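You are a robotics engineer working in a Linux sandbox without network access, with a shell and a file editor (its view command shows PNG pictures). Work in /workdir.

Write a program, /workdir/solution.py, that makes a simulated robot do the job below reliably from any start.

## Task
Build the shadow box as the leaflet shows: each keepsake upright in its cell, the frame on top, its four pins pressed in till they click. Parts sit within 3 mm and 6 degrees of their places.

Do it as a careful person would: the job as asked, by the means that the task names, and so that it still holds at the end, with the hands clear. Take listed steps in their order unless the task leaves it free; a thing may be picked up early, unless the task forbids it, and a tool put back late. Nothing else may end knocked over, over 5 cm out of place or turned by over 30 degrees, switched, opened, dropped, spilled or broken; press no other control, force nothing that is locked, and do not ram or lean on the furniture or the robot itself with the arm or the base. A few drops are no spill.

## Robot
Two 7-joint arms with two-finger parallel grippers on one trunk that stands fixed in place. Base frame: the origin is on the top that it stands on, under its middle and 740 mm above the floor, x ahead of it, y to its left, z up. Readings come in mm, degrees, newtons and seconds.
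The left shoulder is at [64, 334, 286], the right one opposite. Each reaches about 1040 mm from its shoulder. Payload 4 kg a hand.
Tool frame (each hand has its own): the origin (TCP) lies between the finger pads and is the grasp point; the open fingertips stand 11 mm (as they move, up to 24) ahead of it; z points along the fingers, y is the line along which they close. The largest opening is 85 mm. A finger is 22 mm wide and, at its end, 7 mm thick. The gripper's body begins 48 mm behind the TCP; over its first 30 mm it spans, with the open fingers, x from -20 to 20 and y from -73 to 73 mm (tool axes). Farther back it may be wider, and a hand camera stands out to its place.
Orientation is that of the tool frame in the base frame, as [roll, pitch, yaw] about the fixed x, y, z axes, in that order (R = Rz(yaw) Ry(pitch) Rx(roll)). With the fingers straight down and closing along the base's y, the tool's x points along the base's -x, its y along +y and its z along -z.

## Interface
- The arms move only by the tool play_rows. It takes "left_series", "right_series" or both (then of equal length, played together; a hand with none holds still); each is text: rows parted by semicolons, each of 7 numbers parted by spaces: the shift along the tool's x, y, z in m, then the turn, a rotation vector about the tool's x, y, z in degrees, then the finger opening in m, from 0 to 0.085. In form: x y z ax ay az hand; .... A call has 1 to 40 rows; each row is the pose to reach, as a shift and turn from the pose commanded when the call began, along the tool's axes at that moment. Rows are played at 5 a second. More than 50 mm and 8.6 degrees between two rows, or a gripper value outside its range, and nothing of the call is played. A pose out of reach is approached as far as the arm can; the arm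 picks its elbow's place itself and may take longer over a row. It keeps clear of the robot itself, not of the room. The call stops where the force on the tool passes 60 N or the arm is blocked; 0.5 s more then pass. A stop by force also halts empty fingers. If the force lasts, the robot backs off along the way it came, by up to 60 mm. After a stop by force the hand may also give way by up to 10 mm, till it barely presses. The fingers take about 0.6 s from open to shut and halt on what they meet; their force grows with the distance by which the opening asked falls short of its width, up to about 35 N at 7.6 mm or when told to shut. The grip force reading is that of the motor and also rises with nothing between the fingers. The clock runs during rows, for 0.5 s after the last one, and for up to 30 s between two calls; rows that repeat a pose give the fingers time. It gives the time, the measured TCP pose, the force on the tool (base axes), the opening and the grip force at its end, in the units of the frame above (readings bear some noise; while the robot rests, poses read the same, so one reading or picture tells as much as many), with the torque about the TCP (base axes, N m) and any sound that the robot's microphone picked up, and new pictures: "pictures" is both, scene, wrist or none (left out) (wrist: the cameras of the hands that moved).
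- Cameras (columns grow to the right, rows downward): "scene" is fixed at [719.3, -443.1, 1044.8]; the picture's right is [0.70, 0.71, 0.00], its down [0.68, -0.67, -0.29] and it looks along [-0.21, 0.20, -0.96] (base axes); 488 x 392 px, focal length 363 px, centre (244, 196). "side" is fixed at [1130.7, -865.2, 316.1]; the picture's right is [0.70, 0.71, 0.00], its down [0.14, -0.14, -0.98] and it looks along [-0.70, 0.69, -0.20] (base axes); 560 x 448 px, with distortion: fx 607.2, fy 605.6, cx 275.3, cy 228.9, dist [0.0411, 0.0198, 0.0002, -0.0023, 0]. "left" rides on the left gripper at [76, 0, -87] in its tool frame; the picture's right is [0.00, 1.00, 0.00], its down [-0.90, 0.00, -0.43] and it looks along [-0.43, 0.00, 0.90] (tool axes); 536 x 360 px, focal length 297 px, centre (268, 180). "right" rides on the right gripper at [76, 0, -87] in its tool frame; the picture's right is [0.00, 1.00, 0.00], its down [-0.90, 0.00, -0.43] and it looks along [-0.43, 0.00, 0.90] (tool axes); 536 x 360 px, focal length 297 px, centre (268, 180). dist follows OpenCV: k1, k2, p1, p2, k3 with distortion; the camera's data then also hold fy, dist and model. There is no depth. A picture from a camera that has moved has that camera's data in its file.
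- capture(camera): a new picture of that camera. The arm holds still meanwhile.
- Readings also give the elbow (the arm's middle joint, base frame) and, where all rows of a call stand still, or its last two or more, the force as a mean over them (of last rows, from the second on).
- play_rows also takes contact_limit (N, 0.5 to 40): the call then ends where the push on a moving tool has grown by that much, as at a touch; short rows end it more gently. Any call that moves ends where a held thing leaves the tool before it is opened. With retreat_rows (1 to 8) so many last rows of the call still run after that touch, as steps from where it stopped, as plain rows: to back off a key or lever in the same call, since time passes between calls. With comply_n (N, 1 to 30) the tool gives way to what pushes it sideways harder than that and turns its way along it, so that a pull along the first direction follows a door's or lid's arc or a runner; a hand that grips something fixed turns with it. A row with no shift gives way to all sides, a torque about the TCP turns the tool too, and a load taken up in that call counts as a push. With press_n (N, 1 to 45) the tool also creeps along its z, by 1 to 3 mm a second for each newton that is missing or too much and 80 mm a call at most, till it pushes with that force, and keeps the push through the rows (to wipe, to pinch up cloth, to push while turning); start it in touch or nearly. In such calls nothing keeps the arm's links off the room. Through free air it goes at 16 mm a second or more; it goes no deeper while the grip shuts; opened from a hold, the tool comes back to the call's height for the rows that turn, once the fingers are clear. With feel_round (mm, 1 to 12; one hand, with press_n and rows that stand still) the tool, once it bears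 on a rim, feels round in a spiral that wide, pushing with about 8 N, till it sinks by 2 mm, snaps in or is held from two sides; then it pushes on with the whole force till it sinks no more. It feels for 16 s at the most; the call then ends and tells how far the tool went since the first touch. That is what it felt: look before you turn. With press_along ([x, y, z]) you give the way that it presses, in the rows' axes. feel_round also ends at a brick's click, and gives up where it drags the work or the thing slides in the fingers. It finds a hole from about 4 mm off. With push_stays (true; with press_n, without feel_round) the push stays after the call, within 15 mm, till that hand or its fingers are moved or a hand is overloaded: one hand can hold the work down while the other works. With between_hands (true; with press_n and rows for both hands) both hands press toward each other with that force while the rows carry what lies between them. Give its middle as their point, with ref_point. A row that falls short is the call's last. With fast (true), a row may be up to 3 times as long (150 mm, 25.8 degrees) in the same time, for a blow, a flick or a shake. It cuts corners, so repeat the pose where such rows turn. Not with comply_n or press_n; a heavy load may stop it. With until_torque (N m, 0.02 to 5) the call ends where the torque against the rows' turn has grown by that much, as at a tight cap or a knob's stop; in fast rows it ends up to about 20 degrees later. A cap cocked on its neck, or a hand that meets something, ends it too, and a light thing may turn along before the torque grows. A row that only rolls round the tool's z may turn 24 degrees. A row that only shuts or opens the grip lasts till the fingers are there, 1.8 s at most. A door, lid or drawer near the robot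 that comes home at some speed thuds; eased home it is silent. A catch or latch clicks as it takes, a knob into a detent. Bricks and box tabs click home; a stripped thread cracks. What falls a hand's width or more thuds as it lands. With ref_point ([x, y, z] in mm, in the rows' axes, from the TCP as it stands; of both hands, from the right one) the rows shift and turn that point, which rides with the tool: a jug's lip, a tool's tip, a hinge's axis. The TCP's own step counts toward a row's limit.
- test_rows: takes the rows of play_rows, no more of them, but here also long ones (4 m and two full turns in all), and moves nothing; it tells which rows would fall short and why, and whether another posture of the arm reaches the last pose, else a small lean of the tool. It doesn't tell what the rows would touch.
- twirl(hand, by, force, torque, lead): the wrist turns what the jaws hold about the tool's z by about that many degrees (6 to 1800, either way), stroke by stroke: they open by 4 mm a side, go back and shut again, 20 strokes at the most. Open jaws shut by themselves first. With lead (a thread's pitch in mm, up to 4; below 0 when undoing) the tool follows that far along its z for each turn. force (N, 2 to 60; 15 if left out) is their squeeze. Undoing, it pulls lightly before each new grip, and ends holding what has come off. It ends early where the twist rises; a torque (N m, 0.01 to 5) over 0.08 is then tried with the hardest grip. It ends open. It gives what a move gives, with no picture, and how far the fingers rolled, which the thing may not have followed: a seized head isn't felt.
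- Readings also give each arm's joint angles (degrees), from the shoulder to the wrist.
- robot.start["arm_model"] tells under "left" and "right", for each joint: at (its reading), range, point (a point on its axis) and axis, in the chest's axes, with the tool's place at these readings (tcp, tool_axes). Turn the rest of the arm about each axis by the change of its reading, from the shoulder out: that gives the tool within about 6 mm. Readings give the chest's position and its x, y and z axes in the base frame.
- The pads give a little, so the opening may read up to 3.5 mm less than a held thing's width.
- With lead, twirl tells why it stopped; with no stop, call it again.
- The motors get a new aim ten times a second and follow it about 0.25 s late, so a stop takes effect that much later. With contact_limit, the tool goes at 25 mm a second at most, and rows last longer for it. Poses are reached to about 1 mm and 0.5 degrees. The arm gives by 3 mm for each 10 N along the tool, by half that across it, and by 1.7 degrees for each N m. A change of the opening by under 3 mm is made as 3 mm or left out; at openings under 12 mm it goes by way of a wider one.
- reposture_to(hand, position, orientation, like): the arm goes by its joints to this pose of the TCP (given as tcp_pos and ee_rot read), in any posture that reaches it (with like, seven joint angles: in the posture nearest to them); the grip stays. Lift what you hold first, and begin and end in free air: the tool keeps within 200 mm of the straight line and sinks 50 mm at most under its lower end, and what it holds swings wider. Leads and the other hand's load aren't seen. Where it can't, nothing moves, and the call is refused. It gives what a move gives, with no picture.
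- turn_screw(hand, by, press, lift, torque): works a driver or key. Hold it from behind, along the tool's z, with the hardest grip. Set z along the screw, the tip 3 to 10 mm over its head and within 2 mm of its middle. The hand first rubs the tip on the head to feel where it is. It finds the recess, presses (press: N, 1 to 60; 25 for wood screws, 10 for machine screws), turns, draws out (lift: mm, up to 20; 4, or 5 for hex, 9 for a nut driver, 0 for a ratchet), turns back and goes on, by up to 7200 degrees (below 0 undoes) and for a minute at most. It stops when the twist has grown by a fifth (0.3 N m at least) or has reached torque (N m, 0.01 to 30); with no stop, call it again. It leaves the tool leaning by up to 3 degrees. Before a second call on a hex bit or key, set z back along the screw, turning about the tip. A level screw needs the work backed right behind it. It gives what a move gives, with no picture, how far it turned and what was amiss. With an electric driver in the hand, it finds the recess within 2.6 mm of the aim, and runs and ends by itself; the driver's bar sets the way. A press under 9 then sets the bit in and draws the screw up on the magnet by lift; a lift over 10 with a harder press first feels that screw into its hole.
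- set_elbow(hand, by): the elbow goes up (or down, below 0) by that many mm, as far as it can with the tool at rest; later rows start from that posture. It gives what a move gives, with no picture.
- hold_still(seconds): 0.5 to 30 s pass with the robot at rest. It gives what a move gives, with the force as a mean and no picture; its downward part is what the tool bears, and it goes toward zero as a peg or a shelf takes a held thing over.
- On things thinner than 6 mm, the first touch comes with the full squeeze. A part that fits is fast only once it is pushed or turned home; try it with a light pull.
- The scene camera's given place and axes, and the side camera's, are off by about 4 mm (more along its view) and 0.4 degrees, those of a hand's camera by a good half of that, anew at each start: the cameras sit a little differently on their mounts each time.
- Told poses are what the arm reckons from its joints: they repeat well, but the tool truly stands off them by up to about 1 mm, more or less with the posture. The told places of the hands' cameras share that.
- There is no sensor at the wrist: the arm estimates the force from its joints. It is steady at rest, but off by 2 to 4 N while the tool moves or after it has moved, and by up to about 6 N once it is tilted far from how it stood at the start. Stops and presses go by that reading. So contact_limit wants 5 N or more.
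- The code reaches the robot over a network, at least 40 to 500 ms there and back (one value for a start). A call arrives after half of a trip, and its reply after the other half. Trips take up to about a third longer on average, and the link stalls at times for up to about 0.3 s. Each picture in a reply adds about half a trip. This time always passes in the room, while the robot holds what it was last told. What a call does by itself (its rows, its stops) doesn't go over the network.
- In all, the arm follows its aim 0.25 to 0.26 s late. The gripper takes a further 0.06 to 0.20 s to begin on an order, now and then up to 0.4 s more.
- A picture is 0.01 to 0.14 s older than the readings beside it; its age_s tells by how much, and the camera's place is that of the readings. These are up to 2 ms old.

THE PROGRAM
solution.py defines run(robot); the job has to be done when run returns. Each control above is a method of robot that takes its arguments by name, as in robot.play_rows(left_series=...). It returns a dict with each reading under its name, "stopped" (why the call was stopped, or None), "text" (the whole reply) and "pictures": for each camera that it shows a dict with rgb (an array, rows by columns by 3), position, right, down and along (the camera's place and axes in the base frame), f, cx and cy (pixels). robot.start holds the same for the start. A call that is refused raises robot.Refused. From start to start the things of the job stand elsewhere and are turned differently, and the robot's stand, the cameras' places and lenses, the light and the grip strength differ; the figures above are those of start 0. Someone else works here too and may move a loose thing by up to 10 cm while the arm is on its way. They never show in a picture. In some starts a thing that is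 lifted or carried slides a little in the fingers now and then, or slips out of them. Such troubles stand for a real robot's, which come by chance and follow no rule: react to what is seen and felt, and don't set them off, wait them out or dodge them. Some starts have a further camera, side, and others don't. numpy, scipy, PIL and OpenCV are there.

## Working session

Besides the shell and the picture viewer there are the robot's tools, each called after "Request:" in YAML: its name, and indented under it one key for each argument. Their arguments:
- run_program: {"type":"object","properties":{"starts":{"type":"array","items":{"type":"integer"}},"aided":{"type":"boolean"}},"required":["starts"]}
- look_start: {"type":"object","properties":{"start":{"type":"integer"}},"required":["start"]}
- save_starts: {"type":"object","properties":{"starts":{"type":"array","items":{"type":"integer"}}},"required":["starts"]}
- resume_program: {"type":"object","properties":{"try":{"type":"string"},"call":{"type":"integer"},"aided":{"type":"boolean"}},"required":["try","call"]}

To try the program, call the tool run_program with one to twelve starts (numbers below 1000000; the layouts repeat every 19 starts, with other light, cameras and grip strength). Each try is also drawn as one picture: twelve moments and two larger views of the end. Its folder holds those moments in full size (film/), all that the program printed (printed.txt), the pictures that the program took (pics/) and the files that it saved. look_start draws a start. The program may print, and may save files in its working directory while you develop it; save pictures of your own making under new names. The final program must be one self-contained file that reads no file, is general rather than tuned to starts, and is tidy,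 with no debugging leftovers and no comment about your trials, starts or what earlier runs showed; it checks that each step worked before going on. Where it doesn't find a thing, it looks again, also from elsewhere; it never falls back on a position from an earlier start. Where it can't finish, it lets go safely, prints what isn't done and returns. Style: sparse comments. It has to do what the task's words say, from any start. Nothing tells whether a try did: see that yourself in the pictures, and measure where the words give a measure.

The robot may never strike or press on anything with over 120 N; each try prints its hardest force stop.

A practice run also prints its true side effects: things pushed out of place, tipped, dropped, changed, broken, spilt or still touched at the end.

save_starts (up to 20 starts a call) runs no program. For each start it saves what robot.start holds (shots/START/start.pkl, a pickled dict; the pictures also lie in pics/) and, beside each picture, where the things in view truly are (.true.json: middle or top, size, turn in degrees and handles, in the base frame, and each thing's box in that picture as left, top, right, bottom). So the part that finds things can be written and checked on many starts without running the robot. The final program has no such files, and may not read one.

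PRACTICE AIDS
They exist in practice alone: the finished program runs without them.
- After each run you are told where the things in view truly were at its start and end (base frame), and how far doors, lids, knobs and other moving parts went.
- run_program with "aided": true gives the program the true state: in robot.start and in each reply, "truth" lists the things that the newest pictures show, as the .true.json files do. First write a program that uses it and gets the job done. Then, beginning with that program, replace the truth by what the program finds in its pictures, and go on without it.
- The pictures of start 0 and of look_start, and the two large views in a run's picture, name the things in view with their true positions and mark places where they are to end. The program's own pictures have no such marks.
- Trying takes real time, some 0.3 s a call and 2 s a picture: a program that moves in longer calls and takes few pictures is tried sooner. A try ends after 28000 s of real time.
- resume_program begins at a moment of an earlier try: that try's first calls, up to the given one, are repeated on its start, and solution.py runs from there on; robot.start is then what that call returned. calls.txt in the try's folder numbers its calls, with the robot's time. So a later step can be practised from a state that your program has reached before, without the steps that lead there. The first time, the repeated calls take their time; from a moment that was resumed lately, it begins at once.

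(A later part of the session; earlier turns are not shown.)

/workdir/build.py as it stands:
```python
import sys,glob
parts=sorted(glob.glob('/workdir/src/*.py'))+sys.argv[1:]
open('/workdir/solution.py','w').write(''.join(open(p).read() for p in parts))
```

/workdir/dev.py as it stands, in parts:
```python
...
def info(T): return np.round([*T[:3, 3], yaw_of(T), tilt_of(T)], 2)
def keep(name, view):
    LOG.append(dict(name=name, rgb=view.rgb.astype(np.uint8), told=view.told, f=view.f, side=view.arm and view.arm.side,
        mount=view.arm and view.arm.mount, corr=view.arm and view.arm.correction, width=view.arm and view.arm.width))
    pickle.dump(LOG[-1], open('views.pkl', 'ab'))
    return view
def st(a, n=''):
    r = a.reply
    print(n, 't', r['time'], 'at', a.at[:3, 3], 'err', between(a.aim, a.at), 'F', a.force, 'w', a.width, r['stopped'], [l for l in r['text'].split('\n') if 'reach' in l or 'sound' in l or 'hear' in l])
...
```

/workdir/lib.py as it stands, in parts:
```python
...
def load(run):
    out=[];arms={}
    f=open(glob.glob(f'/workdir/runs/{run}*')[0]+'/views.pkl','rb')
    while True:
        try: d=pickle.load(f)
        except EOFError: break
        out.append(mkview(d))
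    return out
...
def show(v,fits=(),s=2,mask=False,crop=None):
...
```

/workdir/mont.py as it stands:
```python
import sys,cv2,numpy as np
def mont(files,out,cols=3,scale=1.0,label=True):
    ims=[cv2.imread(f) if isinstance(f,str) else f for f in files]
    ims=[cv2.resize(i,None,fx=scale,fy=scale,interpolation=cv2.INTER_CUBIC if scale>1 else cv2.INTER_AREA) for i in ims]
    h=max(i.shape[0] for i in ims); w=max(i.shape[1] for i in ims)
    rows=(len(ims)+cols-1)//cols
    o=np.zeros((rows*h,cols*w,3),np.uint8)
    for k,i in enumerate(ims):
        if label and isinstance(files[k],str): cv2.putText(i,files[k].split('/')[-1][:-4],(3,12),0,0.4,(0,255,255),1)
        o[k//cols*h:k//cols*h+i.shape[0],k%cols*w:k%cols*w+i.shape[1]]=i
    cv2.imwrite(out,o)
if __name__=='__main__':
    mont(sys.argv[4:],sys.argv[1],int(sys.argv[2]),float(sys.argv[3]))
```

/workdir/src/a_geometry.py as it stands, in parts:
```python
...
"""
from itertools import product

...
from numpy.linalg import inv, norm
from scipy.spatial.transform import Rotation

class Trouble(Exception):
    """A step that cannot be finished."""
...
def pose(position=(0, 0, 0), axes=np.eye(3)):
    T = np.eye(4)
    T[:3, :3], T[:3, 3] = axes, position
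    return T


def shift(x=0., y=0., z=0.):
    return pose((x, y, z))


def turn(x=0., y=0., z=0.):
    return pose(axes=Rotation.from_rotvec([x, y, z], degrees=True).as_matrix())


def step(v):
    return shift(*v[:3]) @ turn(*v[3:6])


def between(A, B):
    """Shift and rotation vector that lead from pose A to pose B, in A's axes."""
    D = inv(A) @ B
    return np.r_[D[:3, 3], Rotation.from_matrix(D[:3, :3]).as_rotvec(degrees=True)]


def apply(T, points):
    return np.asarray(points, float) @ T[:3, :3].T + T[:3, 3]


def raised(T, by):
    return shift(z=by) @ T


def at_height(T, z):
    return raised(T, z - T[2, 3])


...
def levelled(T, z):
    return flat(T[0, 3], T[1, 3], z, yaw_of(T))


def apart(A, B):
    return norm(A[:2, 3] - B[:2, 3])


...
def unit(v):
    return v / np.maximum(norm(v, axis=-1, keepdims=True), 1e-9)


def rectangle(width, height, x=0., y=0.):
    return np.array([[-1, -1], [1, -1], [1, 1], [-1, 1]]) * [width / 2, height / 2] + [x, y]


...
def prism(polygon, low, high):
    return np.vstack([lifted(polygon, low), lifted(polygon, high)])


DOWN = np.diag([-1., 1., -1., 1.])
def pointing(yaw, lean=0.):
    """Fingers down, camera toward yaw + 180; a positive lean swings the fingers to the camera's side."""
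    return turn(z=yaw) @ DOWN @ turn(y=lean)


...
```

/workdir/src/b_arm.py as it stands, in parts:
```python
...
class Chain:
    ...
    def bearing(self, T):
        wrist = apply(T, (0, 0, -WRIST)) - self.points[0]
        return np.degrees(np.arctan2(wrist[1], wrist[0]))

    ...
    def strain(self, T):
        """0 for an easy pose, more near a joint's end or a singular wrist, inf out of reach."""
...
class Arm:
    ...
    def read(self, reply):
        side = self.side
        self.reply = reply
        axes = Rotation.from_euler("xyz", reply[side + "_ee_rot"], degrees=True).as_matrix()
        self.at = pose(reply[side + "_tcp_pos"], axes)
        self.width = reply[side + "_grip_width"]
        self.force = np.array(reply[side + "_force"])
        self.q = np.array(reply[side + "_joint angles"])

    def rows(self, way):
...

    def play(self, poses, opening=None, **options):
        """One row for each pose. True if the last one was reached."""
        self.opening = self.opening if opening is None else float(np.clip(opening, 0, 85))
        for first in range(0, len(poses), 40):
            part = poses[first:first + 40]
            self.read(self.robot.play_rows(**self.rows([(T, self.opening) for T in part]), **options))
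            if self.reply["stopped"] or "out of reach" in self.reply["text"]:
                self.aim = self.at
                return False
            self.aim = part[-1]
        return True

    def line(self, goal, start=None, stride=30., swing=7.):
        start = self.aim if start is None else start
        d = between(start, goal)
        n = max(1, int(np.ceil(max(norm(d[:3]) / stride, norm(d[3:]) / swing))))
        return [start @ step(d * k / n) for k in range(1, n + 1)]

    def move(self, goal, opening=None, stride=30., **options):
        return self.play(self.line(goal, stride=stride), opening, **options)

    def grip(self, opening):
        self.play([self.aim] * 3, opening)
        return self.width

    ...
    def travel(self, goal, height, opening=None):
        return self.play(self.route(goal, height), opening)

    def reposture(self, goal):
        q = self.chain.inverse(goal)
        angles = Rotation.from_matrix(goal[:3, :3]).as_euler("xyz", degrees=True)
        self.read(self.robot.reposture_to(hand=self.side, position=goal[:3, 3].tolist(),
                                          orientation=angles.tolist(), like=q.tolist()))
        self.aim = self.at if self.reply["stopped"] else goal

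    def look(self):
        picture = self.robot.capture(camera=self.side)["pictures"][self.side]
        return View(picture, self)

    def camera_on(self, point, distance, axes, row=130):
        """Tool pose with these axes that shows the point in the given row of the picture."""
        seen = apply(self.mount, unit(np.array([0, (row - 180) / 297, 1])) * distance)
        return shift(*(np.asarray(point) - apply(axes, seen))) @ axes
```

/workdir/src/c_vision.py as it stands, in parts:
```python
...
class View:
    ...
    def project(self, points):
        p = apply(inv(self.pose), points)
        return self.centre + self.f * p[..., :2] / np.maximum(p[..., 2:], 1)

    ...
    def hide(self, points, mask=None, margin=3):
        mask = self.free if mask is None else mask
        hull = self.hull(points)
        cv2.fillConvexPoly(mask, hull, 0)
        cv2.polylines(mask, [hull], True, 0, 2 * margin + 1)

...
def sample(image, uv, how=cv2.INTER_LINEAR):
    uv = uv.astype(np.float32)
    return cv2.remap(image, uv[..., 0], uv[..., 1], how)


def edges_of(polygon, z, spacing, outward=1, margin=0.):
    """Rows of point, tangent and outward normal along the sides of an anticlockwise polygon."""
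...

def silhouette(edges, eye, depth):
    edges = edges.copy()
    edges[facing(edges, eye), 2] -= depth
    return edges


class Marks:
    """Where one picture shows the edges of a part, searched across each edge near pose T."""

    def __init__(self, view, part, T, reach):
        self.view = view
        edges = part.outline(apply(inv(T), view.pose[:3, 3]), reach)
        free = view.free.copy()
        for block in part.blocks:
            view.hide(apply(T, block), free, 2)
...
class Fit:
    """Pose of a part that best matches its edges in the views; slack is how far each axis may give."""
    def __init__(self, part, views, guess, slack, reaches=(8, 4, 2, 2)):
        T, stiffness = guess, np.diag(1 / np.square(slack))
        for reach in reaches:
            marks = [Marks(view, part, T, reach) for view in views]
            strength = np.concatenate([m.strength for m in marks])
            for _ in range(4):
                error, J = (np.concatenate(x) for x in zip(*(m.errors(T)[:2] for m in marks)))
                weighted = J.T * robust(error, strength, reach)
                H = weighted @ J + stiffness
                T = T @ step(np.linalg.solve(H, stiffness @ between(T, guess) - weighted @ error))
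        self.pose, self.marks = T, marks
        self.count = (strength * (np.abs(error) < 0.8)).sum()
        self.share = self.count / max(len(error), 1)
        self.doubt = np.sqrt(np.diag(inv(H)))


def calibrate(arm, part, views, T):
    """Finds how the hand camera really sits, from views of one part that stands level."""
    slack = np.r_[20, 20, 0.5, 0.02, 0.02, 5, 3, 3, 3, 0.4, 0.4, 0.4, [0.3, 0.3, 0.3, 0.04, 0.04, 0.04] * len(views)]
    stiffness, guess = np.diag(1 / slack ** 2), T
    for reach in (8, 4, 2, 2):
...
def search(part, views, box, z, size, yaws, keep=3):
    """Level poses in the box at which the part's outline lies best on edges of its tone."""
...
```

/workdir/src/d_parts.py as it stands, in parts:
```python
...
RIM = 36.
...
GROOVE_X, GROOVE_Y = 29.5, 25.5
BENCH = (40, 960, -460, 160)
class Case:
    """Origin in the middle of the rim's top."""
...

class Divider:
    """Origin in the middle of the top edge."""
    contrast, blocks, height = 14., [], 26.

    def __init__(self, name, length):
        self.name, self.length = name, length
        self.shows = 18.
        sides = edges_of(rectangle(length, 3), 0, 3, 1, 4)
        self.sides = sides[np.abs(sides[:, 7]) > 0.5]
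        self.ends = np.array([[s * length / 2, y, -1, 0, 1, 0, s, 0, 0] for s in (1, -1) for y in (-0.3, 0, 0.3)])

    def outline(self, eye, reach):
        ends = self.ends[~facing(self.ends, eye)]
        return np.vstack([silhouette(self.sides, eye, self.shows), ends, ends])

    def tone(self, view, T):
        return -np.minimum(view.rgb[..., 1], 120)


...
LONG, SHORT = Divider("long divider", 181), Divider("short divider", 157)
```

View /workdir/v/a.png

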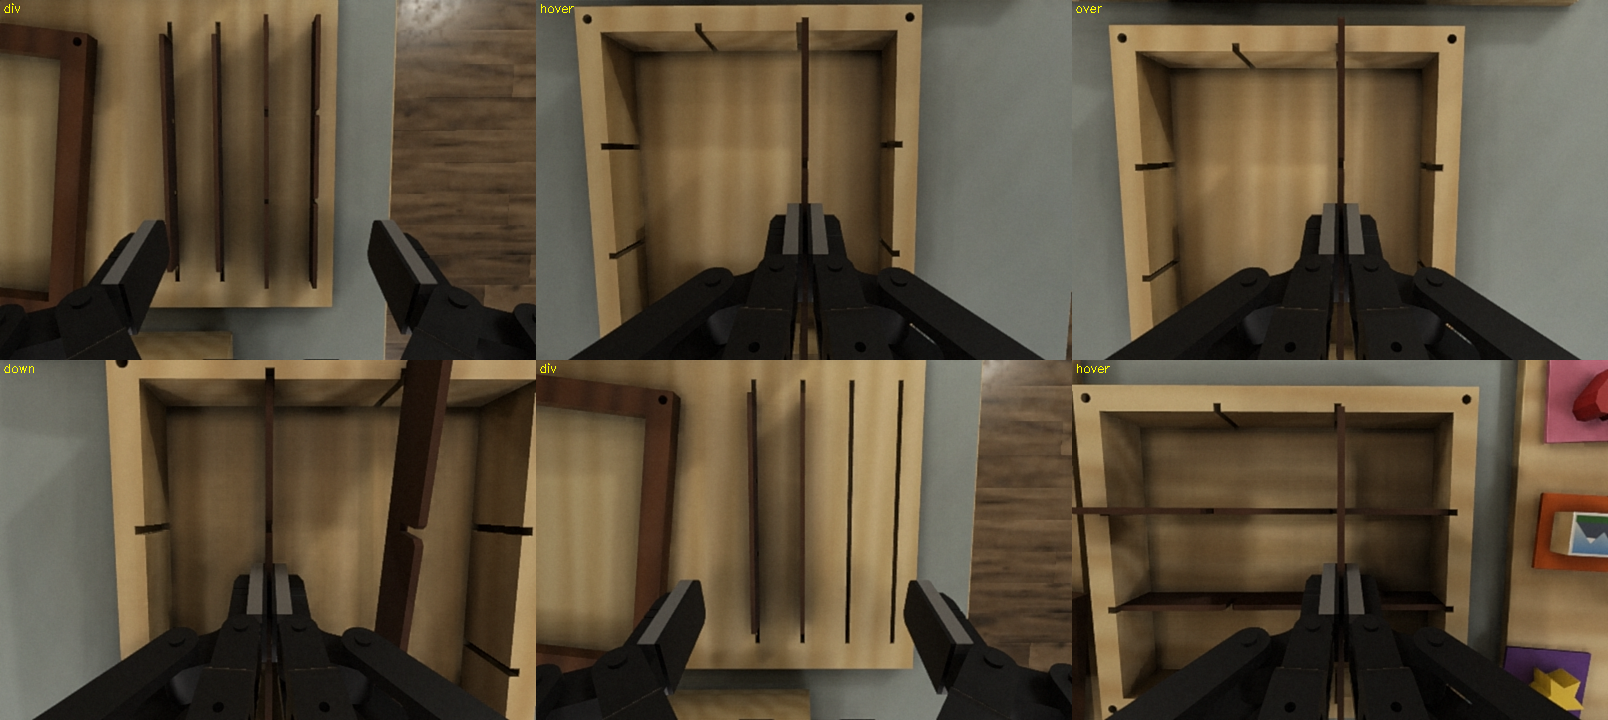

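```bash
cd /workdir; python3 - <<'EOF'
import re
p='src/b_arm.py'; s=open(p).read()
old=s[s.index('    def play(self, poses'):s.index('    def line(self')]
new='''    def play(self, poses, opening=None, **options):
        """One row for each pose. True if the last one was reached."""
        self.opening = self.opening if opening is None else float(np.clip(opening, 0, 85))
        for first in range(0, len(poses), 40):
            part = poses[first:first + 40]
            self.read(self.robot.play_rows(**self.rows([(T, self.opening) for T in part]), **options))
            stopped = self.reply["stopped"] or ""
            if "on the row's line" in stopped:
                row = int(re.search(r"row (\\d+)", stopped).group(1))
                A, B = ([self.aim] + part)[row - 1:row + 1]
                way = between(A, B)
                self.aim = A @ step(way * (between(A, self.at)[:3] @ way[:3]) / max(way[:3] @ way[:3], 1e-3))
            elif stopped or "out of reach" in self.reply["text"]:
                self.aim = self.at
            else:
                self.aim = part[-1]
                continue
            return False
        return True

'''
s=s.replace(old,new)
s=s.replace('''        self.force = np.array(reply[side + "_force"])
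''','''        self.force = np.array(reply[side + "_force"])
        self.moment = np.array(reply[side + "_moment"])
''')
s=s.replace('''    def grip(self, opening):''','''    def settle(self, goal, within=0.3):
        """Takes up what joint friction leaves of the way to the goal."""
        for _ in range(3):
            if norm(between(self.at, goal) * [1, 1, 0.5, 1, 1, 1]) < within:
                break
            self.move(self.aim @ step(0.7 * between(self.at, goal)))

    def grip(self, opening):''')
open(p,'w').write(s)
p='src/a_geometry.py'; s=open(p).read()
s=s.replace('from itertools import product','import re\nfrom itertools import product')
open(p,'w').write(s)

p='src/c_vision.py'; s=open(p).read()
old=s[s.index('def silhouette(edges'):s.index('class Marks')]
new='''def silhouette(block, eye, spacing=2.5):
    """The outline of a convex block as the eye sees it, in rows like those of edges_of."""
    ahead = unit(block.mean(0) - eye)
    right = unit(np.cross(ahead, [0.3, 0.9, 0.1]))
    p = (block - eye) @ np.c_[right, np.cross(ahead, right), ahead]
    corners = block[cv2.convexHull(np.float32(100 * p[:, :2] / p[:, 2:]), returnPoints=False)[:, 0]]
    rows = []
    for a, b in zip(corners, np.roll(corners, -1, 0)):
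        normal = unit(np.cross(b - a, a - eye))
        normal *= np.sign(normal @ (a - block.mean(0)))
        n = int(norm(np.cross(b - a, unit(a - eye))) / spacing + 0.7)
        n = max(n, 3) if n else 0
        rows += [[*(a + (b - a) * (k + 1) / (n + 1)), *unit(b - a), *normal] for k in range(n)]
    return np.reshape(rows, (-1, 9))


'''
s=s.replace(old,new)
open(p,'w').write(s)

p='src/d_parts.py'; s=open(p).read()
old=s[s.index('class Divider'):]
new='''class Divider:
    """Origin in the middle of the top edge; shows is how much of its height can be seen."""
    contrast, blocks = 14., []

    def __init__(self, length, shows=26.):
        self.length = length
        self.body = prism(rectangle(length, 3), -shows, 0)

    def outline(self, eye, reach):
        return silhouette(self.body, eye, 4)

    def tone(self, view, T):
        return -np.minimum(view.rgb[..., 1], 120)


CASE = Case()
'''
s=s.replace(old,new)
open(p,'w').write(s)
EOF
cat > exp.py <<'EOF'
def truth(r, name):
    return [t for t in r['truth'] if name in t['name']]
def run(robot):
    print(robot.start['truth'][0])
    L, R = Arm(robot, 'left'), Arm(robot, 'right')
    L.move(at_height(L.aim, 380)); L.reposture(shift(330, 300, 380) @ pointing(180))
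    R.reposture(shift(330, -180, 330) @ pointing(180, 20)); keep('survey', R.look())
    R.move(shift(620, -180, 330) @ pointing(180, 20)); keep('survey', R.look())
    keep('scene', View(robot.capture(camera='scene')['pictures']['scene']))
    R.travel(R.camera_on((760, -280, 30), 230, pointing(180, 20), 150), 0); keep('rack', R.look())
    R.travel(R.camera_on((760, -110, 30), 230, pointing(180, 20), 150), 0); keep('frame', R.look())
    R.travel(shift(230, -680, 350) @ pointing(110), 350); st(R)
    L.travel(shift(330, 0, 380) @ pointing(120, 10), 380); st(L)
    for p in ((200, -20, 8), (200, -220, 8), (380, -220, 8), (400, -40, 8)):
        L.travel(L.camera_on(p, 300, pointing(100, 15), 140), 0); st(L); keep('tiles', L.look())
EOF
python3 build.py dev.py exp.py
```

```text
(no output)
```

Request:
run_program:
  starts: [16]
  aided: true

```text
start 16: the program ran to its end; ended at 41 s after 21 calls; force stops 0; side effects: none; picture: runs/011_start16/film.png
truly, at the start (base frame, mm): keepsake case middle [563.0, -182.0, 18.0], turned -2.0 degrees; lighthouse tile middle [298.0, -205.0, 19.0], turned -3.0 degrees; star tile middle [402.0, -76.0, 19.0], turned 19.0 degrees; boat tile middle [192.0, -304.0, 18.0], turned -64.0 degrees; compass tile middle [266.0, -115.0, 17.0], turned -31.0 degrees; heart tile middle [383.0, -282.0, 18.0], turned 2.0 degrees; bottle tile middle [310.0, 5.0, 10.0], turned -103.0 degrees; house tile middle [310.0, -307.0, 18.0], turned 93.0 degrees; photo tile middle [407.0, -205.0, 17.0], turned -176.0 degrees; spool tile middle [213.0, -205.0, 20.0], turned 0.0 degrees; long divider middle [792.0, -318.0, 17.0], turned 0.0 degrees; short divider middle [792.0, -252.0, 17.0], turned 0.0 degrees; long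 divider middle [792.0, -285.0, 17.0], turned 0.0 degrees; short divider middle [792.0, -219.0, 17.0], turned 0.0 degrees; glazed frame middle [793.0, -108.0, 20.0], turned 0.0 degrees; corner pin middle [168.0, -72.0, 9.0], turned 176.0 degrees
truly, at the end (base frame, mm): keepsake case middle [563.0, -182.0, 18.0], turned -2.0 degrees; lighthouse tile middle [298.0, -205.0, 19.0], turned -3.0 degrees; star tile middle [402.0, -76.0, 19.0], turned 19.0 degrees; boat tile middle [192.0, -304.0, 18.0], turned -64.0 degrees; compass tile middle [266.0, -115.0, 17.0], turned -31.0 degrees; heart tile middle [383.0, -282.0, 18.0], turned 2.0 degrees; bottle tile middle [310.0, 5.0, 10.0], turned -103.0 degrees; house tile middle [310.0, -307.0, 18.0], turned 93.0 degrees; photo tile middle [407.0, -205.0, 17.0], turned -176.0 degrees; spool tile middle [213.0, -205.0, 20.0], turned 0.0 degrees; long divider middle [792.0, -318.0, 17.0], turned 0.0 degrees; short divider middle [792.0, -252.0, 17.0], turned 0.0 degrees; long divider middle [792.0, -285.0, 17.0], turned 0.0 degrees; short divider middle [792.0, -219.0, 17.0], turned 0.0 degrees; glazed frame middle [793.0, -108.0, 20.0], turned 0.0 degrees; corner pin middle [168.0, -72.0, 9.0], turned 176.0 degrees
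{'name': 'keepsake case', 'centre': [563.0, -182.0, 18.0], 'size': [198.0, 174.0, 36.0], 'yaw': -2.0, 'tilt': 0, 'foot_top_z': [0.0, 36.0]}
 t 27.8 at [ 230.7 -679.4  349.9] err [-0.32 -0.86  0.1  -0.1  -0.1  -0.1 ] F [-1.5  0.6 -1.3] w 85.1 None []
 t 30.9 at [330.4   1.  379.9] err [-0.67 -0.85 -0.02  0.12  0.1  -0.1 ] F [-1.6  1.2  0.5] w 85.1 None []
 t 33.4 at [194.2  15.5 203.3] err [ 0.35 -0.18  0.1   0.15 -0.   -0.19] F [-2.4 -1.   2.6] w 85.1 None []
 t 36.0 at [ 193.9 -183.4  204.1] err [-0.54 -0.07 -0.97  0.15 -0.   -0.19] F [-1.6  0.   1.1] w 85.1 None []
 t 38.5 at [ 373.3 -184.4  203.6] err [ 0.18  0.69 -0.26  0.15 -0.   -0.19] F [-0.1  0.4  0.9] w 85.1 None []
 t 40.9 at [394.5  -4.3 202.9] err [ 0.11 -0.51  0.45  0.05 -0.   -0.19] F [-2.3  0.9  1.8] w 85.1 None []
```

```bash
cd /workdir; cat > t1.py <<'EOF'
from lib import *
V=load('011'); print([(i,v.name) for i,v in enumerate(V)])
mont([show(v,s=1) for v in V],'v/a.png',3,1)
EOF
python3 t1.py
```

```text
[(0, 'survey'), (1, 'survey'), (2, 'scene'), (3, 'rack'), (4, 'frame'), (5, 'tiles'), (6, 'tiles'), (7, 'tiles'), (8, 'tiles')]
```

View /workdir/v/a.png

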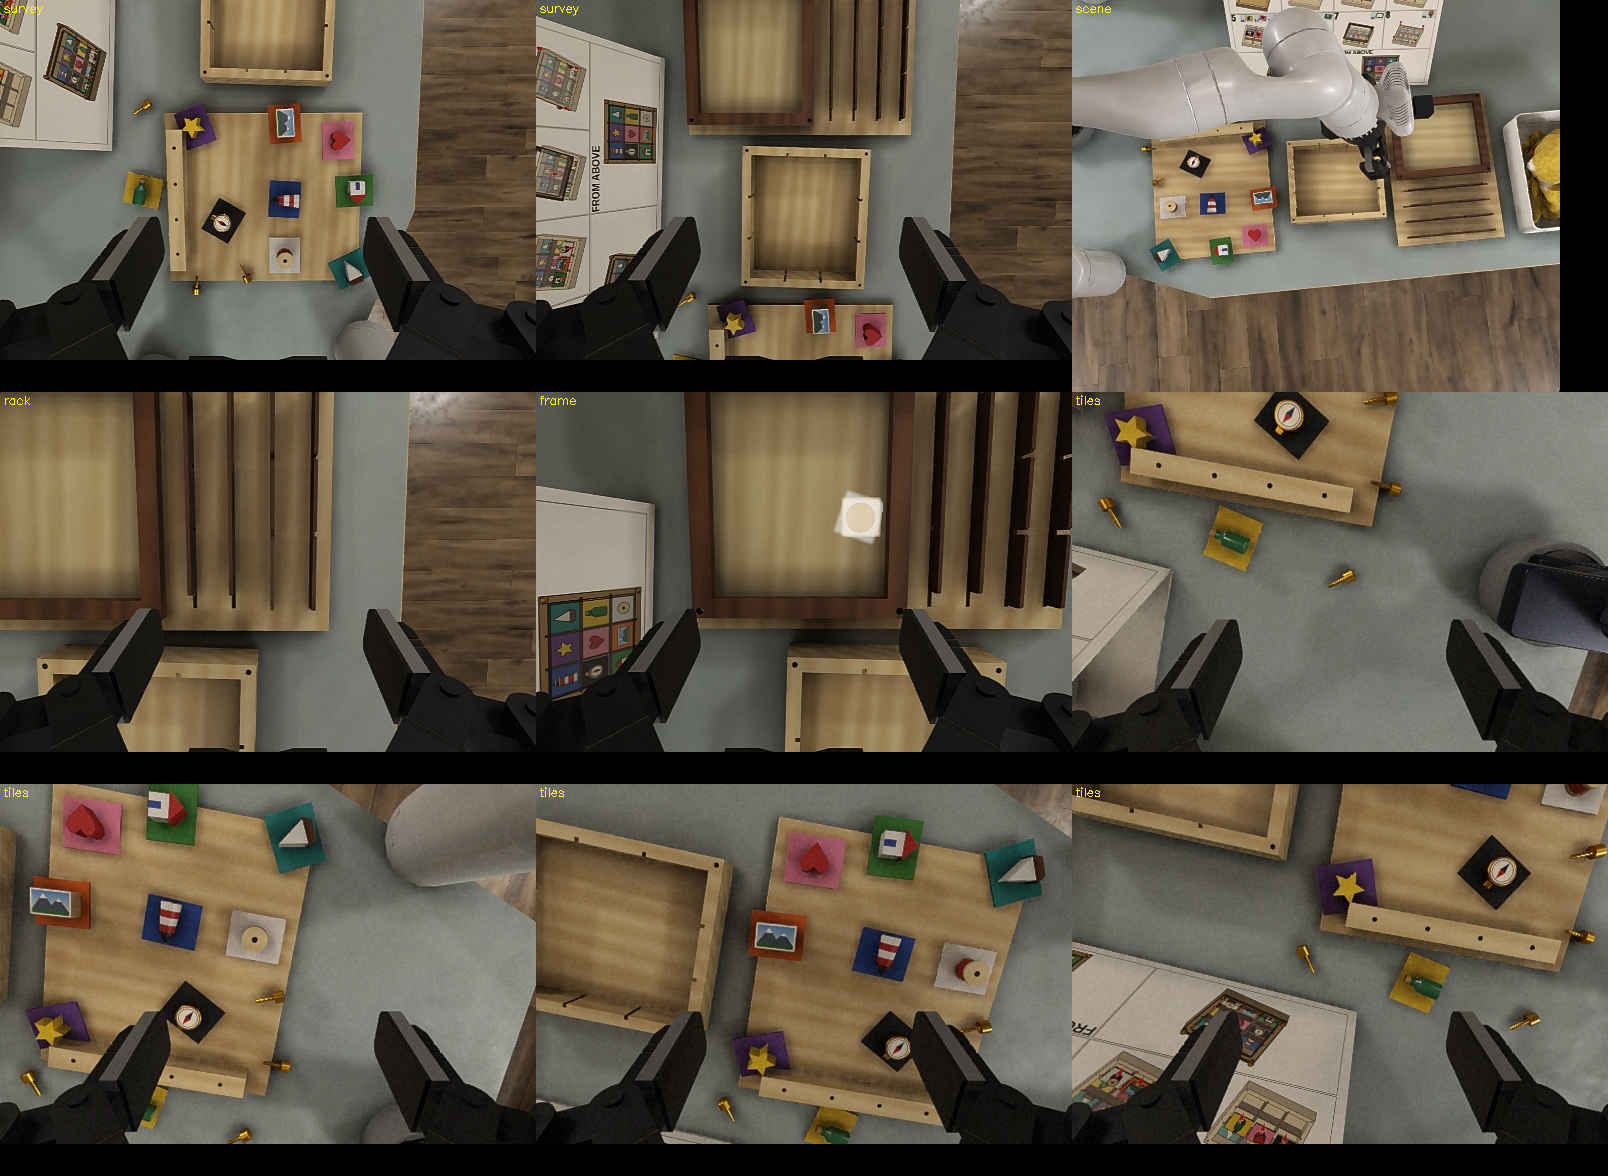

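```bash
cd /workdir; python3 - <<'EOF'
p='src/c_vision.py'; s=open(p).read()
s=s.replace('''        self.pose, self.marks = T, marks
        self.count = (strength * (np.abs(error) < 0.8)).sum()
        self.share = self.count / max(len(error), 1)
        self.doubt = np.sqrt(np.diag(inv(H)))
''','''        self.pose, self.marks = T, marks
        self.points = np.concatenate([m.points for m in marks])
        self.matched = strength * (np.abs(error) < 0.8)
        self.count = self.matched.sum()
        self.share = self.count / max(len(error), 1)
        self.doubt = np.sqrt(np.diag(inv(H)))

    def share_where(self, chosen):
        return self.matched[chosen].sum() / max(chosen.sum(), 3)
''')
open(p,'w').write(s)
EOF
cat > t1.py <<'EOF'
from lib import *
import time
V=load('011')+load('008')
ims=[]
def find_dividers(views, box, length):
    part=Divider(length,18); out=[]
    for g in search(Divider(157,18),views,box,30,1.5,range(-90,90,2),8):
        for dy in (-4,0,4):
          for dx in (-12,0,12):
            f=Fit(part,views,g@shift(dx,dy),[20,10,.1,.1,.1,3])
            ends=[f.share_where(s*f.points[:,0]>length/2-.1) for s in (1,-1)]
            out.append((f.share+min(ends),f.share,ends,f))
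    out.sort(key=lambda o:-o[0]); res=[]
    for o in out:
        if all(apart(o[3].pose,r[3].pose)>10 for r in res): res.append(o)
    return res
for i in (15,19,23,27):
    v=V[i]; fs=[]
    for L in (181,157):
        t=time.time()
        for o in find_dividers([v],(640,900,-380,-170),L)[:5]:
            print(i,L,info(o[3].pose),round(o[1],2),np.round(o[2],2))
            if o[0]>1.2: fs.append(o[3])
    print(time.time()-t)
    ims.append(show(v,fs,2,crop=(120,0,420,320)))
mont(ims,'v/a.png',4,0.7)
EOF
python3 t1.py
```

```text
15 181 [ 747.8  -338.9    29.99   -0.06    0.02] 0.93 [0. 1.]
15 181 [ 758.85 -338.91   30.     -0.04    0.02] 0.89 [0.   0.31]
15 181 [ 768.94 -338.91   30.     -0.04    0.01] 0.89 [0.   0.27]
15 181 [ 780.05 -338.91   30.     -0.04    0.01] 0.88 [0.   0.32]
15 181 [ 809.66 -338.93   30.     -0.03    0.01] 0.88 [0.   0.56]
15 157 [ 735.74 -338.88   30.     -0.04    0.  ] 0.91 [0.35 0.5 ]
15 157 [ 759.47 -338.9    30.     -0.04    0.01] 0.9 [0.33 0.26]
15 157 [ 797.65 -338.93   30.     -0.01    0.02] 0.88 [0.   0.56]
15 157 [ 775.77 -338.92   30.     -0.03    0.  ] 0.88 [0.   0.34]
15 157 [ 738.12 -273.28   30.     -0.07    0.05] 0.7 [0.17 0.13]
1.7723634243011475
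19 181 [ 745.27 -339.56   30.     -0.05    0.  ] 0.76 [1. 0.]
19 181 [ 770.5  -339.59   30.     -0.06    0.  ] 0.7 [0. 0.]
19 181 [ 781.42 -309.61   30.     -0.08    0.  ] 0.48 [0.  0.5]
19 181 [ 806.23 -309.65   30.     -0.09    0.  ] 0.48 [0.   0.33]
19 181 [ 752.85 -306.8    30.     -0.08    0.  ] 0.47 [0.   0.33]
19 157 [ 757.27 -339.57   30.     -0.05    0.  ] 0.74 [1. 0.]
19 157 [ 770.5  -339.57   30.     -0.06    0.  ] 0.72 [0. 0.]
19 157 [ 742.32 -339.55   30.     -0.03    0.  ] 0.68 [0.   0.03]
19 157 [ 741.02 -306.81   30.01   -0.15    0.01] 0.47 [0.17 0.29]
19 157 [ 759.73 -306.81   30.     -0.08    0.  ] 0.48 [0.  0.5]
1.7139480113983154
23 181 [ 745.93 -339.2    29.99   -0.15    0.  ] 0.52 [0.17 0.17]
23 181 [ 768.34 -339.25   30.     -0.15    0.  ] 0.54 [0.   0.33]
23 181 [ 756.37 -339.21   30.     -0.16    0.  ] 0.54 [0.  0.2]
23 181 [ 769.31 -306.26   30.     -0.08    0.  ] 0.51 [0.  0.5]
23 181 [ 751.67 -306.23   30.     -0.1     0.  ] 0.49 [0.  0.5]
23 157 [ 754.56 -339.2    30.     -0.16    0.  ] 0.51 [0. 0.]
23 157 [ 770.65 -339.26   30.     -0.14    0.  ] 0.51 [0.   0.33]
23 157 [ 768.97 -306.26   30.     -0.07    0.  ] 0.51 [0.  0.5]
23 157 [ 734.5  -339.15   30.     -0.16    0.  ] 0.5 [0.   0.17]
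23 157 [ 741.21 -302.99   29.99   -0.06    0.  ] 0.47 [0.  0.5]
1.788039207458496
27 181 [ 746.43 -306.11   29.99   -0.15    0.  ] 0.52 [0.17 0.17]
27 181 [ 761.01 -306.14   30.     -0.12    0.  ] 0.57 [0.   0.33]
27 181 [ 780.58 -306.19   30.     -0.11    0.  ] 0.54 [0.   0.33]
27 181 [ 769.51 -273.04   30.     -0.16    0.  ] 0.51 [0.  0.5]
27 181 [ 757.48 -273.02   30.     -0.14    0.  ] 0.5 [0.  0.5]
27 157 [ 757.09 -306.12   30.     -0.13    0.  ] 0.53 [0.08 0.33]
27 157 [ 756.93 -273.02   30.     -0.16    0.  ] 0.47 [0.11 0.33]
27 157 [ 768.61 -306.16   30.     -0.1     0.  ] 0.54 [0.   0.33]
27 157 [ 736.69 -272.98   30.     -0.16    0.  ] 0.46 [0.49 0.07]
27 157 [ 735.52 -306.08   30.01   -0.16    0.  ] 0.51 [0.   0.17]
1.7324371337890625
```

```bash
cd /workdir; python3 - <<'EOF'
p='src/d_parts.py'; s=open(p).read()
old=s[s.index('class Divider'):]
new='''class Divider:
    """Origin in the middle of the top edge; shows is how much of its height can be seen."""
    contrast, blocks = 14., []

    def __init__(self, length, shows=26.):
        self.length = length
        self.body = prism(rectangle(length, 3), -shows, 0)

    def outline(self, eye, reach):
        return silhouette(self.body, eye, 4)

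    def tone(self, view, T):
        return -np.minimum(view.rgb[..., 1], 120)


def standing_dividers(view, box):
    """Length and pose of each divider whose face shows in a slanted view."""
    strip, found, lines = Divider(140, 18), [], []
    for guess in search(strip, [view], box, RACK_TOP, 1.5, range(-90, 90, 2), 40):
        if any(abs(between(T, guess)[1]) < 7 and apart(T, guess) < 100 for T in lines):
            continue
        lines.append(guess)
        fit = max((Fit(strip, [view], guess @ shift(y=y), [1, 10, .1, .1, .1, 3]) for y in (-6, 0, 6)),
                  key=lambda f: f.count)
        s = np.arange(-160, 160, 0.5)
        green = sample(view.rgb[..., 1], view.project(apply(fit.pose, np.c_[s, 0 * s, 0 * s - 5]))[None])[0]
        dark = np.uint8(green < np.median(green[np.abs(s) < 60]) + 25)
        runs = label(cv2.morphologyEx(dark[None], cv2.MORPH_CLOSE, np.ones((1, 21)))[0])[0]
        span = s[(runs == runs[len(s) // 2]) & (runs > 0)]
        for length in (LONG, SHORT):
            if fit.share > 0.6 and abs(len(span) / 2 - length) < 8:
                whole = Fit(Divider(length, 18), [view], fit.pose @ shift(span.mean()), [3, 2, .1, .1, .1, 1], (4, 2, 2))
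                if whole.share > 0.7 and all(apart(whole.pose, T) > 10 for _, T in found):
                    found.append((length, whole.pose))
    return found


CASE = Case()
'''
s=s.replace(old,new).replace("BENCH =","LONG, SHORT, RACK_TOP = 181, 157, 30.\nBENCH =")
open(p,'w').write(s)
p='src/a_geometry.py'; s=open(p).read()
s=s.replace('from scipy.spatial','from scipy.ndimage import label\nfrom scipy.spatial')
open(p,'w').write(s)
EOF
cat > src/e_job.py <<'EOF'


# ---------------------------------------------------------------- the job

PARKED = {"left": shift(330, 300, 380) @ pointing(180), "right": shift(230, -680, 350) @ pointing(110)}
READY = {"left": shift(330, -80, 330) @ pointing(120), "right": shift(330, -180, 330) @ pointing(180, 20)}
CARRY = 110.


def easiest(arm, poses):
    return min(poses, key=arm.chain.strain)


class Job:
    def __init__(self, robot):
        self.robot = robot
        self.left, self.right = Arm(robot, "left"), Arm(robot, "right")
        self.working = self.right
        self.case = None

    def begin(self):
        self.left.move(at_height(self.left.aim, 380))
        self.left.reposture(PARKED["left"])
        self.right.reposture(READY["right"])
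        self.find_case()
        self.calibrate(self.right)

    def use(self, arm):
        """Only one arm is over the bench at a time."""
        if arm is not self.working:
            self.working.travel(READY[self.working.side], CARRY + 40)
            self.working.travel(PARKED[self.working.side], 0)
            self.working = arm
            arm.travel(READY[arm.side], 0)

    def survey(self):
        self.use(self.right)
        views = []
        for x in (330, 560, 750):
            self.right.travel(shift(x, -180, 330) @ pointing(180, 20), CARRY, 85)
            views.append(keep('survey', self.right.look()))
        self.views = views
        return views

    def find_case(self):
        views = self.survey()
        fits = [Fit(CASE, views, guess, [9, 9, 1, .05, .05, 4])
                for guess in search(CASE, views, BENCH, RIM, 3., range(-45, 135, 2), 5)]
        best = max(fits, key=lambda f: f.count)
        log('case', info(best.pose), best.share)
        if best.share < 0.4:
            raise Trouble("the case is not to be seen")
        self.case = levelled(best.pose, RIM)

    def calibrate(self, arm):
        views, ahead = [], 180 + arm.chain.bearing(self.case @ DOWN)
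        for yaw, lean, distance in ((0, 10, 240), (80, 0, 220), (-80, 0, 220), (20, -15, 200)):
            arm.travel(arm.camera_on(self.case[:3, 3], distance, pointing(ahead + yaw, lean), 140), CARRY)
            views.append(keep('cal', arm.look()))
        self.case = levelled(calibrate(arm, CASE, views, self.case), RIM)
        log('calibrated', info(self.case), between(np.eye(4), arm.correction))

    def see_case(self, view):
        fit = Fit(CASE, [view], self.case, [3, 3, 0.7, .05, .05, 2])
        log('  case moved', between(self.case, fit.pose), fit.share, fit.count)
        if fit.share > 0.6 and fit.count > 25:
            self.case = fit.pose
            return True
        return False

    # ---- dividers

    def find_divider(self, length):
        arm = self.right
        for yaw in (270, 90):
            arm.travel(arm.camera_on(self.rack, 220, pointing(yaw, -3), 150), CARRY, 85)
            view = keep('rack', arm.look())
            x, y = self.rack[:2]
            found = standing_dividers(view, (x - 110, x + 110, y - 110, y + 110))
            log('dividers', [(n, info(T)) for n, T in found])
            for n, T in found:
                if n == length:
                    return T
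        raise Trouble("a divider is not to be seen")

    def fit_divider(self, length, slot):
        arm, part = self.right, Divider(length)
        standing = self.find_divider(length)
        grasp = shift(5, 0, -11) @ pointing(180, 20) @ shift(z=-24)
        goal = easiest(arm, [standing @ turn(z=a) @ grasp for a in (0, 180)])
        arm.travel(raised(goal, 22), CARRY, 18)
        arm.move(goal, stride=5, contact_limit=10); st(arm, 'at')
        arm.grip(0); st(arm, 'gripped')
        held = inv(arm.at) @ goal @ inv(grasp)
        arm.move(raised(arm.aim, 30), stride=6)
        slot = min((slot @ turn(z=a) for a in (0, 180)), key=lambda S: arm.chain.strain(self.case @ S @ grasp))
        for back, above in ((10, 7), (0, 5)):
            arm.travel(self.case @ slot @ shift(-back, 0, 26 + above) @ inv(held), CARRY if back else 0)
            view = keep('hover', arm.look())
            fit = Fit(part, [view], view.tool @ held, [3, .5, .3, .1, .2, .3], (5, 3, 2, 2))
            log('  in hand', between(view.tool @ held, fit.pose), fit.share)
            held = inv(view.tool) @ fit.pose
            view.hide(apply(fit.pose, part.body))
            self.see_case(view)
        self.lower_divider(length, self.case @ slot, held)
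        keep('down', arm.look())
        arm.grip(16)
        arm.move(raised(arm.aim, 40), stride=10)

    def lower_divider(self, length, slot, held):
        """The far end feels for its groove first, then the near one."""
        arm = self.right

        def tool(far, near, side_far=0., side_near=0., along=0.):
            return (slot @ shift(along, (side_far + side_near) / 2, (far + near) / 2)
                    @ turn(0, np.degrees((near - far) / length), np.degrees((side_far - side_near) / length))
                    @ shift(z=26) @ inv(held))

        def report(n):
            D = inv(slot) @ arm.at @ held
            log('  ', n, 'far', apply(D, (length / 2, 0, -26)) - [length / 2, 0, 0], 'near', apply(D, (-length / 2, 0, -26)) + [length / 2, 0, 0], 'F', arm.force, 'M', arm.moment)

        arm.move(tool(1, 5)); report('over')
        arm.settle(tool(1, 5)); report('settled')
        t = np.linspace(0, 1, 25)[1:]
        sway = np.sin(6 * np.pi * t) * (0.5 + 1.2 * t)
        arm.play([tool(1 - 3.5 * min(1, 2 * k), 5 - 2 * k, s, s, 0.5 * np.sin(4 * np.pi * k)) for k, s in zip(t, sway)]); report('far')
        arm.play([tool(-2.5 - k, 3 - 5.5 * min(1, 2 * k), 0, s) for k, s in zip(t, sway)]); report('near')
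        arm.move(tool(-31, -31), stride=2, contact_limit=8); report('down')

    def dividers(self):
        self.rack = np.array([765, -280, 20.])
        for y in (GROOVE_Y, -GROOVE_Y):
            self.fit_divider(LONG, shift(0, y))
        for x in (GROOVE_X, -GROOVE_X):
            self.fit_divider(SHORT, shift(x) @ turn(z=90))
EOF
cat >> dev.py <<'EOF'
def log(*a): open('log.txt', 'a').write(' '.join(f'{x:.2f}' if isinstance(x, (float, np.floating)) else str(x) for x in a) + '\n')
def st(a, n=''):
    r = a.reply
    log('  ', n, 't', r['time'], 'at', a.at[:3, 3], 'err', between(a.aim, a.at), 'F', a.force, 'w', a.width, (r['stopped'] or '')[:70], [l[:90] for l in r['text'].split('\n') if 'reach' in l or 'sound' in l or 'hear' in l] or '')
EOF
cat > exp.py <<'EOF'
def run(robot):
    job = Job(robot); job.begin(); job.dividers()
    R = job.right
    R.travel(R.camera_on(job.case[:3, 3], 200, pointing(180, 10), 140), 0, 85); keep('end', R.look())
EOF
python3 build.py dev.py exp.py
```

```text
(no output)
```

Request:
run_program:
  starts: [11]

```text
start 11: the program ran to its end; ended at 231 s after 99 calls; force stops 0; side effects: none; picture: runs/012_start11/film.png
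truly, at the start (base frame, mm): keepsake case middle [505.0, -208.0, 18.0], turned 100.0 degrees; lighthouse tile middle [248.0, -205.0, 19.0], turned -3.0 degrees; star tile middle [333.0, -128.0, 17.0], turned 0.0 degrees; boat tile middle [163.0, -282.0, 18.0], turned 3.0 degrees; compass tile middle [112.0, -105.0, 15.0], turned 57.0 degrees; heart tile middle [333.0, -282.0, 18.0], turned 2.0 degrees; bottle tile middle [248.0, -128.0, 18.0], turned -2.0 degrees; house tile middle [248.0, -282.0, 18.0], turned 1.0 degrees; photo tile middle [333.0, -205.0, 17.0], turned -3.0 degrees; spool tile middle [163.0, -205.0, 20.0], turned 0.0 degrees; long divider middle [739.0, -339.0, 17.0], turned -2.0 degrees; short divider middle [742.0, -273.0, 17.0], turned -2.0 degrees; long divider middle [741.0, -306.0, 17.0], turned -2.0 degrees; short divider middle [744.0, -240.0, 17.0], turned -2.0 degrees; glazed frame middle [748.0, -129.0, 20.0], turned -2.0 degrees; corner pin middle [183.0, -107.0, 15.0], turned -110.0 degrees
truly, at the end (base frame, mm): keepsake case middle [540.0, -271.0, 18.0], turned 87.0 degrees; lighthouse tile middle [248.0, -205.0, 19.0], turned -3.0 degrees; star tile middle [333.0, -128.0, 17.0], turned 0.0 degrees; boat tile middle [163.0, -282.0, 18.0], turned 3.0 degrees; compass tile middle [112.0, -105.0, 15.0], turned 57.0 degrees; heart tile middle [333.0, -282.0, 18.0], turned 2.0 degrees; bottle tile middle [248.0, -128.0, 18.0], turned -2.0 degrees; house tile middle [248.0, -282.0, 18.0], turned 1.0 degrees; photo tile middle [333.0, -205.0, 17.0], turned -3.0 degrees; spool tile middle [163.0, -205.0, 20.0], turned 0.0 degrees; long divider middle [566.0, -273.0, 19.0], turned 87.0 degrees; short divider middle [552.0,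 -246.0, 42.0], turned -6.0 degrees; long divider middle [551.0, -269.0, 23.0], turned 88.0 degrees; short divider middle [519.0, -243.0, 45.0], turned -169.0 degrees; glazed frame middle [775.0, -140.0, 20.0], turned 2.0 degrees; corner pin middle [183.0, -107.0, 15.0], turned -110.0 degrees
```

```bash
cd /workdir; cat runs/012*/log.txt
```

```text
case [ 503.78 -208.38   33.63   99.61    0.04] 0.99
calibrated [ 504.71 -209.46   36.     99.67    0.  ] [ 1.32 -2.08 -2.42 -0.14  0.02 -0.05]
dividers [(157, array([ 742.1 , -274.25,   30.01,   -2.3 ,    0.09])), (181, array([ 741.12, -307.28,   29.99,   -2.32,    0.04])), (181, array([ 739.83, -340.27,   29.96,   -2.25,    0.01]))]
   at t 51.60 at [ 737.7 -307.5   41.3] err [-0.27  0.35  0.16 -0.05  0.03 -0.21] F [ 0.7 -1.2  0.5] w 18.00  
   gripped t 53.50 at [ 738.6 -306.6   42.1] err [ 0.81 -0.59 -0.3  -0.09  0.13 -0.12] F [0.1 0.2 1.7] w 3.10  
  in hand [-1.83  1.14  0.01  0.   -0.    0.24] 0.94
  case moved [ 0.37 -0.18  0.28  0.    0.03  0.05] 1.00 136.00
  in hand [ 0.   -0.03  0.01  0.   -0.    0.05] 1.00
  case moved [ 0.19  0.19 -0.25 -0.01  0.01 -0.01] 1.00 128.00
   over far [-0.64  0.55  0.95] near [-0.59 -0.07  5.01] F [0.3 0.2 0.3] M [ 0.   -0.04  0.18]
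   settled far [0.67 0.43 1.46] near [0.7  0.04 4.89] F [-0.3 -0.1 -0.4] M [ 0.09 -0.07  0.1 ]
   far far [-0.28 -0.6  -0.25] near [-0.23 -0.79  3.81] F [-0.7  0.2  4.2] M [ 0.06 -0.08  0.07]
   near far [ 0.27 -0.3  -0.63] near [ 0.27 -0.06 -0.99] F [-0.5 -1.5  5.5] M [0.58 0.09 0.07]
   down far [ -1.17  -0.46 -14.53] near [ -1.17  -0.22 -14.89] F [-0.2  0.6 -0.2] M [-0.05 -0.05  0.06]
dividers [(157, array([ 741.91, -274.74,   29.97,   -2.24,    0.07])), (181, array([ 739.57, -340.72,   29.96,   -2.2 ,    0.04]))]
   at t 95.70 at [ 736.7 -341.1   40.9] err [ 0.13  0.49  0.7   0.05 -0.23 -0.08] F [0.6 0.4 0.5] w 17.70  
   gripped t 97.50 at [ 736.7 -340.9   41.1] err [ 0.19  0.3   0.5   0.11 -0.23  0.01] F [ 0.2  0.6 -0.1] w 2.70  
  in hand [-1.65  0.39  0.03 -0.04 -0.01  0.07] 0.90
  case moved [-0.23 -0.51  0.18 -0.    0.01  0.17] 0.99 135.00
  in hand [ 0.06 -0.05  0.01 -0.03 -0.    0.1 ] 0.97
  case moved [ 0.1   0.06 -0.21  0.01  0.   -0.04] 1.00 127.00
   over far [-0.36  0.26  1.4 ] near [-0.33 -0.27  4.57] F [ 0.1 -0.7  0.2] M [-0.04  0.01  0.11]
   settled far [0.25 0.91 1.05] near [0.29 0.48 4.53] F [ 0.   0.4 -0.2] M [-0.14  0.    0.22]
   far far [-0.28 -1.05 -0.12] near [-0.24 -1.26  3.68] F [0.5 0.3 3.6] M [0.36 0.16 0.08]
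   near far [-0.41 -0.45 -0.17] near [-0.4  -1.4   0.16] F [-1.2  1.4  5.1] M [-0.25 -0.29  0.  ]
   down far [-0.8  -0.2  -0.16] near [-0.8  -1.15  0.16] F [-1.  -1.4  0.7] M [ 0.13 -0.13  0.02]
dividers [(157, array([ 742.16, -275.79,   29.99,   -2.16,    0.02]))]
   at t 138.80 at [ 738.7 -275.8   40.8] err [-0.49  0.14  0.62  0.04 -0.19  0.13] F [ 0.8 -0.1  0.3] w 18.00  
   gripped t 140.60 at [ 738.8 -275.9   40.9] err [-0.36  0.23  0.56  0.   -0.19  0.22] F [ 1.2 -0.3  0.3] w 2.70  
  in hand [-1.13  0.34  0.02 -0.03 -0.01 -0.06] 0.79
  case moved [-0.39 -0.19  0.02 -0.01  0.    0.04] 0.99 138.00
  in hand [-0.42 -0.11  0.01 -0.01 -0.    0.02] 0.78
  case moved [ 0.5  -3.23  0.01 -0.01  0.    0.79] 0.99 133.00
   over far [ 0.2  -0.57  6.6 ] near [ 0.29  0.51 11.56] F [-3.6 -1.5 13.9] M [ 0.12  0.17 -0.14]
   settled far [ 2.29 -0.44  4.7 ] near [2.32 0.01 7.48] F [ 0.1 -3.1 22. ] M [ 0.22  0.   -0.28]
   far far [ 1.03 -0.63  2.73] near [1.13 0.26 8.24] F [-1.7 -0.3  9.2] M [ 0.13  0.04 -0.25]
   near far [ 1.61 -0.17  4.02] near [ 1.62 -0.09  5.41] F [-2.3 -1.2 14.9] M [ 0.14  0.25 -0.21]
   down far [0.54 0.02 4.35] near [0.55 0.72 6.28] F [-2.2  0.1  5. ] M [ 0.03  0.05 -0.23]
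dividers [(157, array([ 743.24, -243.42,   29.99,   -2.13,    0.04]))]
   at t 181.00 at [ 740.5 -243.8   40.4] err [ 0.06  0.47  1.24 -0.06  0.08  0.05] F [ 0.4 -1.   0.3] w 18.00  
   gripped t 182.90 at [ 740.5 -243.7   40.6] err [ 0.13  0.37  1.05 -0.06  0.08  0.05] F [-0.2 -0.1  0.7] w 2.70  
  in hand [-1.06  0.22  0.02  0.   -0.01 -0.01] 0.44
  case moved [ 1.9  -4.83  0.04 -0.01 -0.    1.26] 0.97 131.00
  in hand [ 0.2   0.02  0.   -0.   -0.    0.09] 0.85
  case moved [ 1.45 -2.69 -0.08 -0.   -0.    0.86] 0.01 1.25
   over far [-0.45  0.51  0.28] near [-0.4   0.29  4.27] F [-1.1  1.5  1.5] M [-0.08  0.01  0.11]
   settled far [0.03 0.3  0.94] near [ 0.08 -0.01  5.2 ] F [-1.3  0.5 -0.7] M [-0.09 -0.12  0.05]
   far far [-0.26  0.24 -0.8 ] near [-0.19 -0.07  3.74] F [-1.9  2.   3.9] M [-0.42  0.29  0.22]
   near far [-0.03  0.14 -0.45] near [-0.03 -0.08 -1.12] F [-0.5 -0.4  5.8] M [-0.11  0.22  0.18]
   down far [ 0.49  0.38 -1.63] near [ 0.49 -0.21 -1.75] F [-0.7  1.   0.5] M [-0.08 -0.07  0.23]
```

```bash
cd /workdir; cat > t1.py <<'EOF'
from lib import *
V=load('012'); print([(i,v.name) for i,v in enumerate(V)])
mont([show(V[7],s=2,crop=(90,60,450,240)),show(V[9],s=6,crop=(208,0,328,60)),show(V[10],s=2,crop=(90,0,450,180)),show(V[11],s=2,crop=(90,0,450,180)),show(V[13],s=6,crop=(208,0,328,60)),show(V[14],s=2,crop=(90,0,450,180))],'v/a.png',3,0.75)
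EOF
python3 t1.py
```

```text
[(0, 'survey'), (1, 'survey'), (2, 'survey'), (3, 'cal'), (4, 'cal'), (5, 'cal'), (6, 'cal'), (7, 'rack'), (8, 'hover'), (9, 'hover'), (10, 'down'), (11, 'rack'), (12, 'hover'), (13, 'hover'), (14, 'down'), (15, 'rack'), (16, 'hover'), (17, 'hover'), (18, 'down'), (19, 'rack'), (20, 'hover'), (21, 'hover'), (22, 'down'), (23, 'end')]
```

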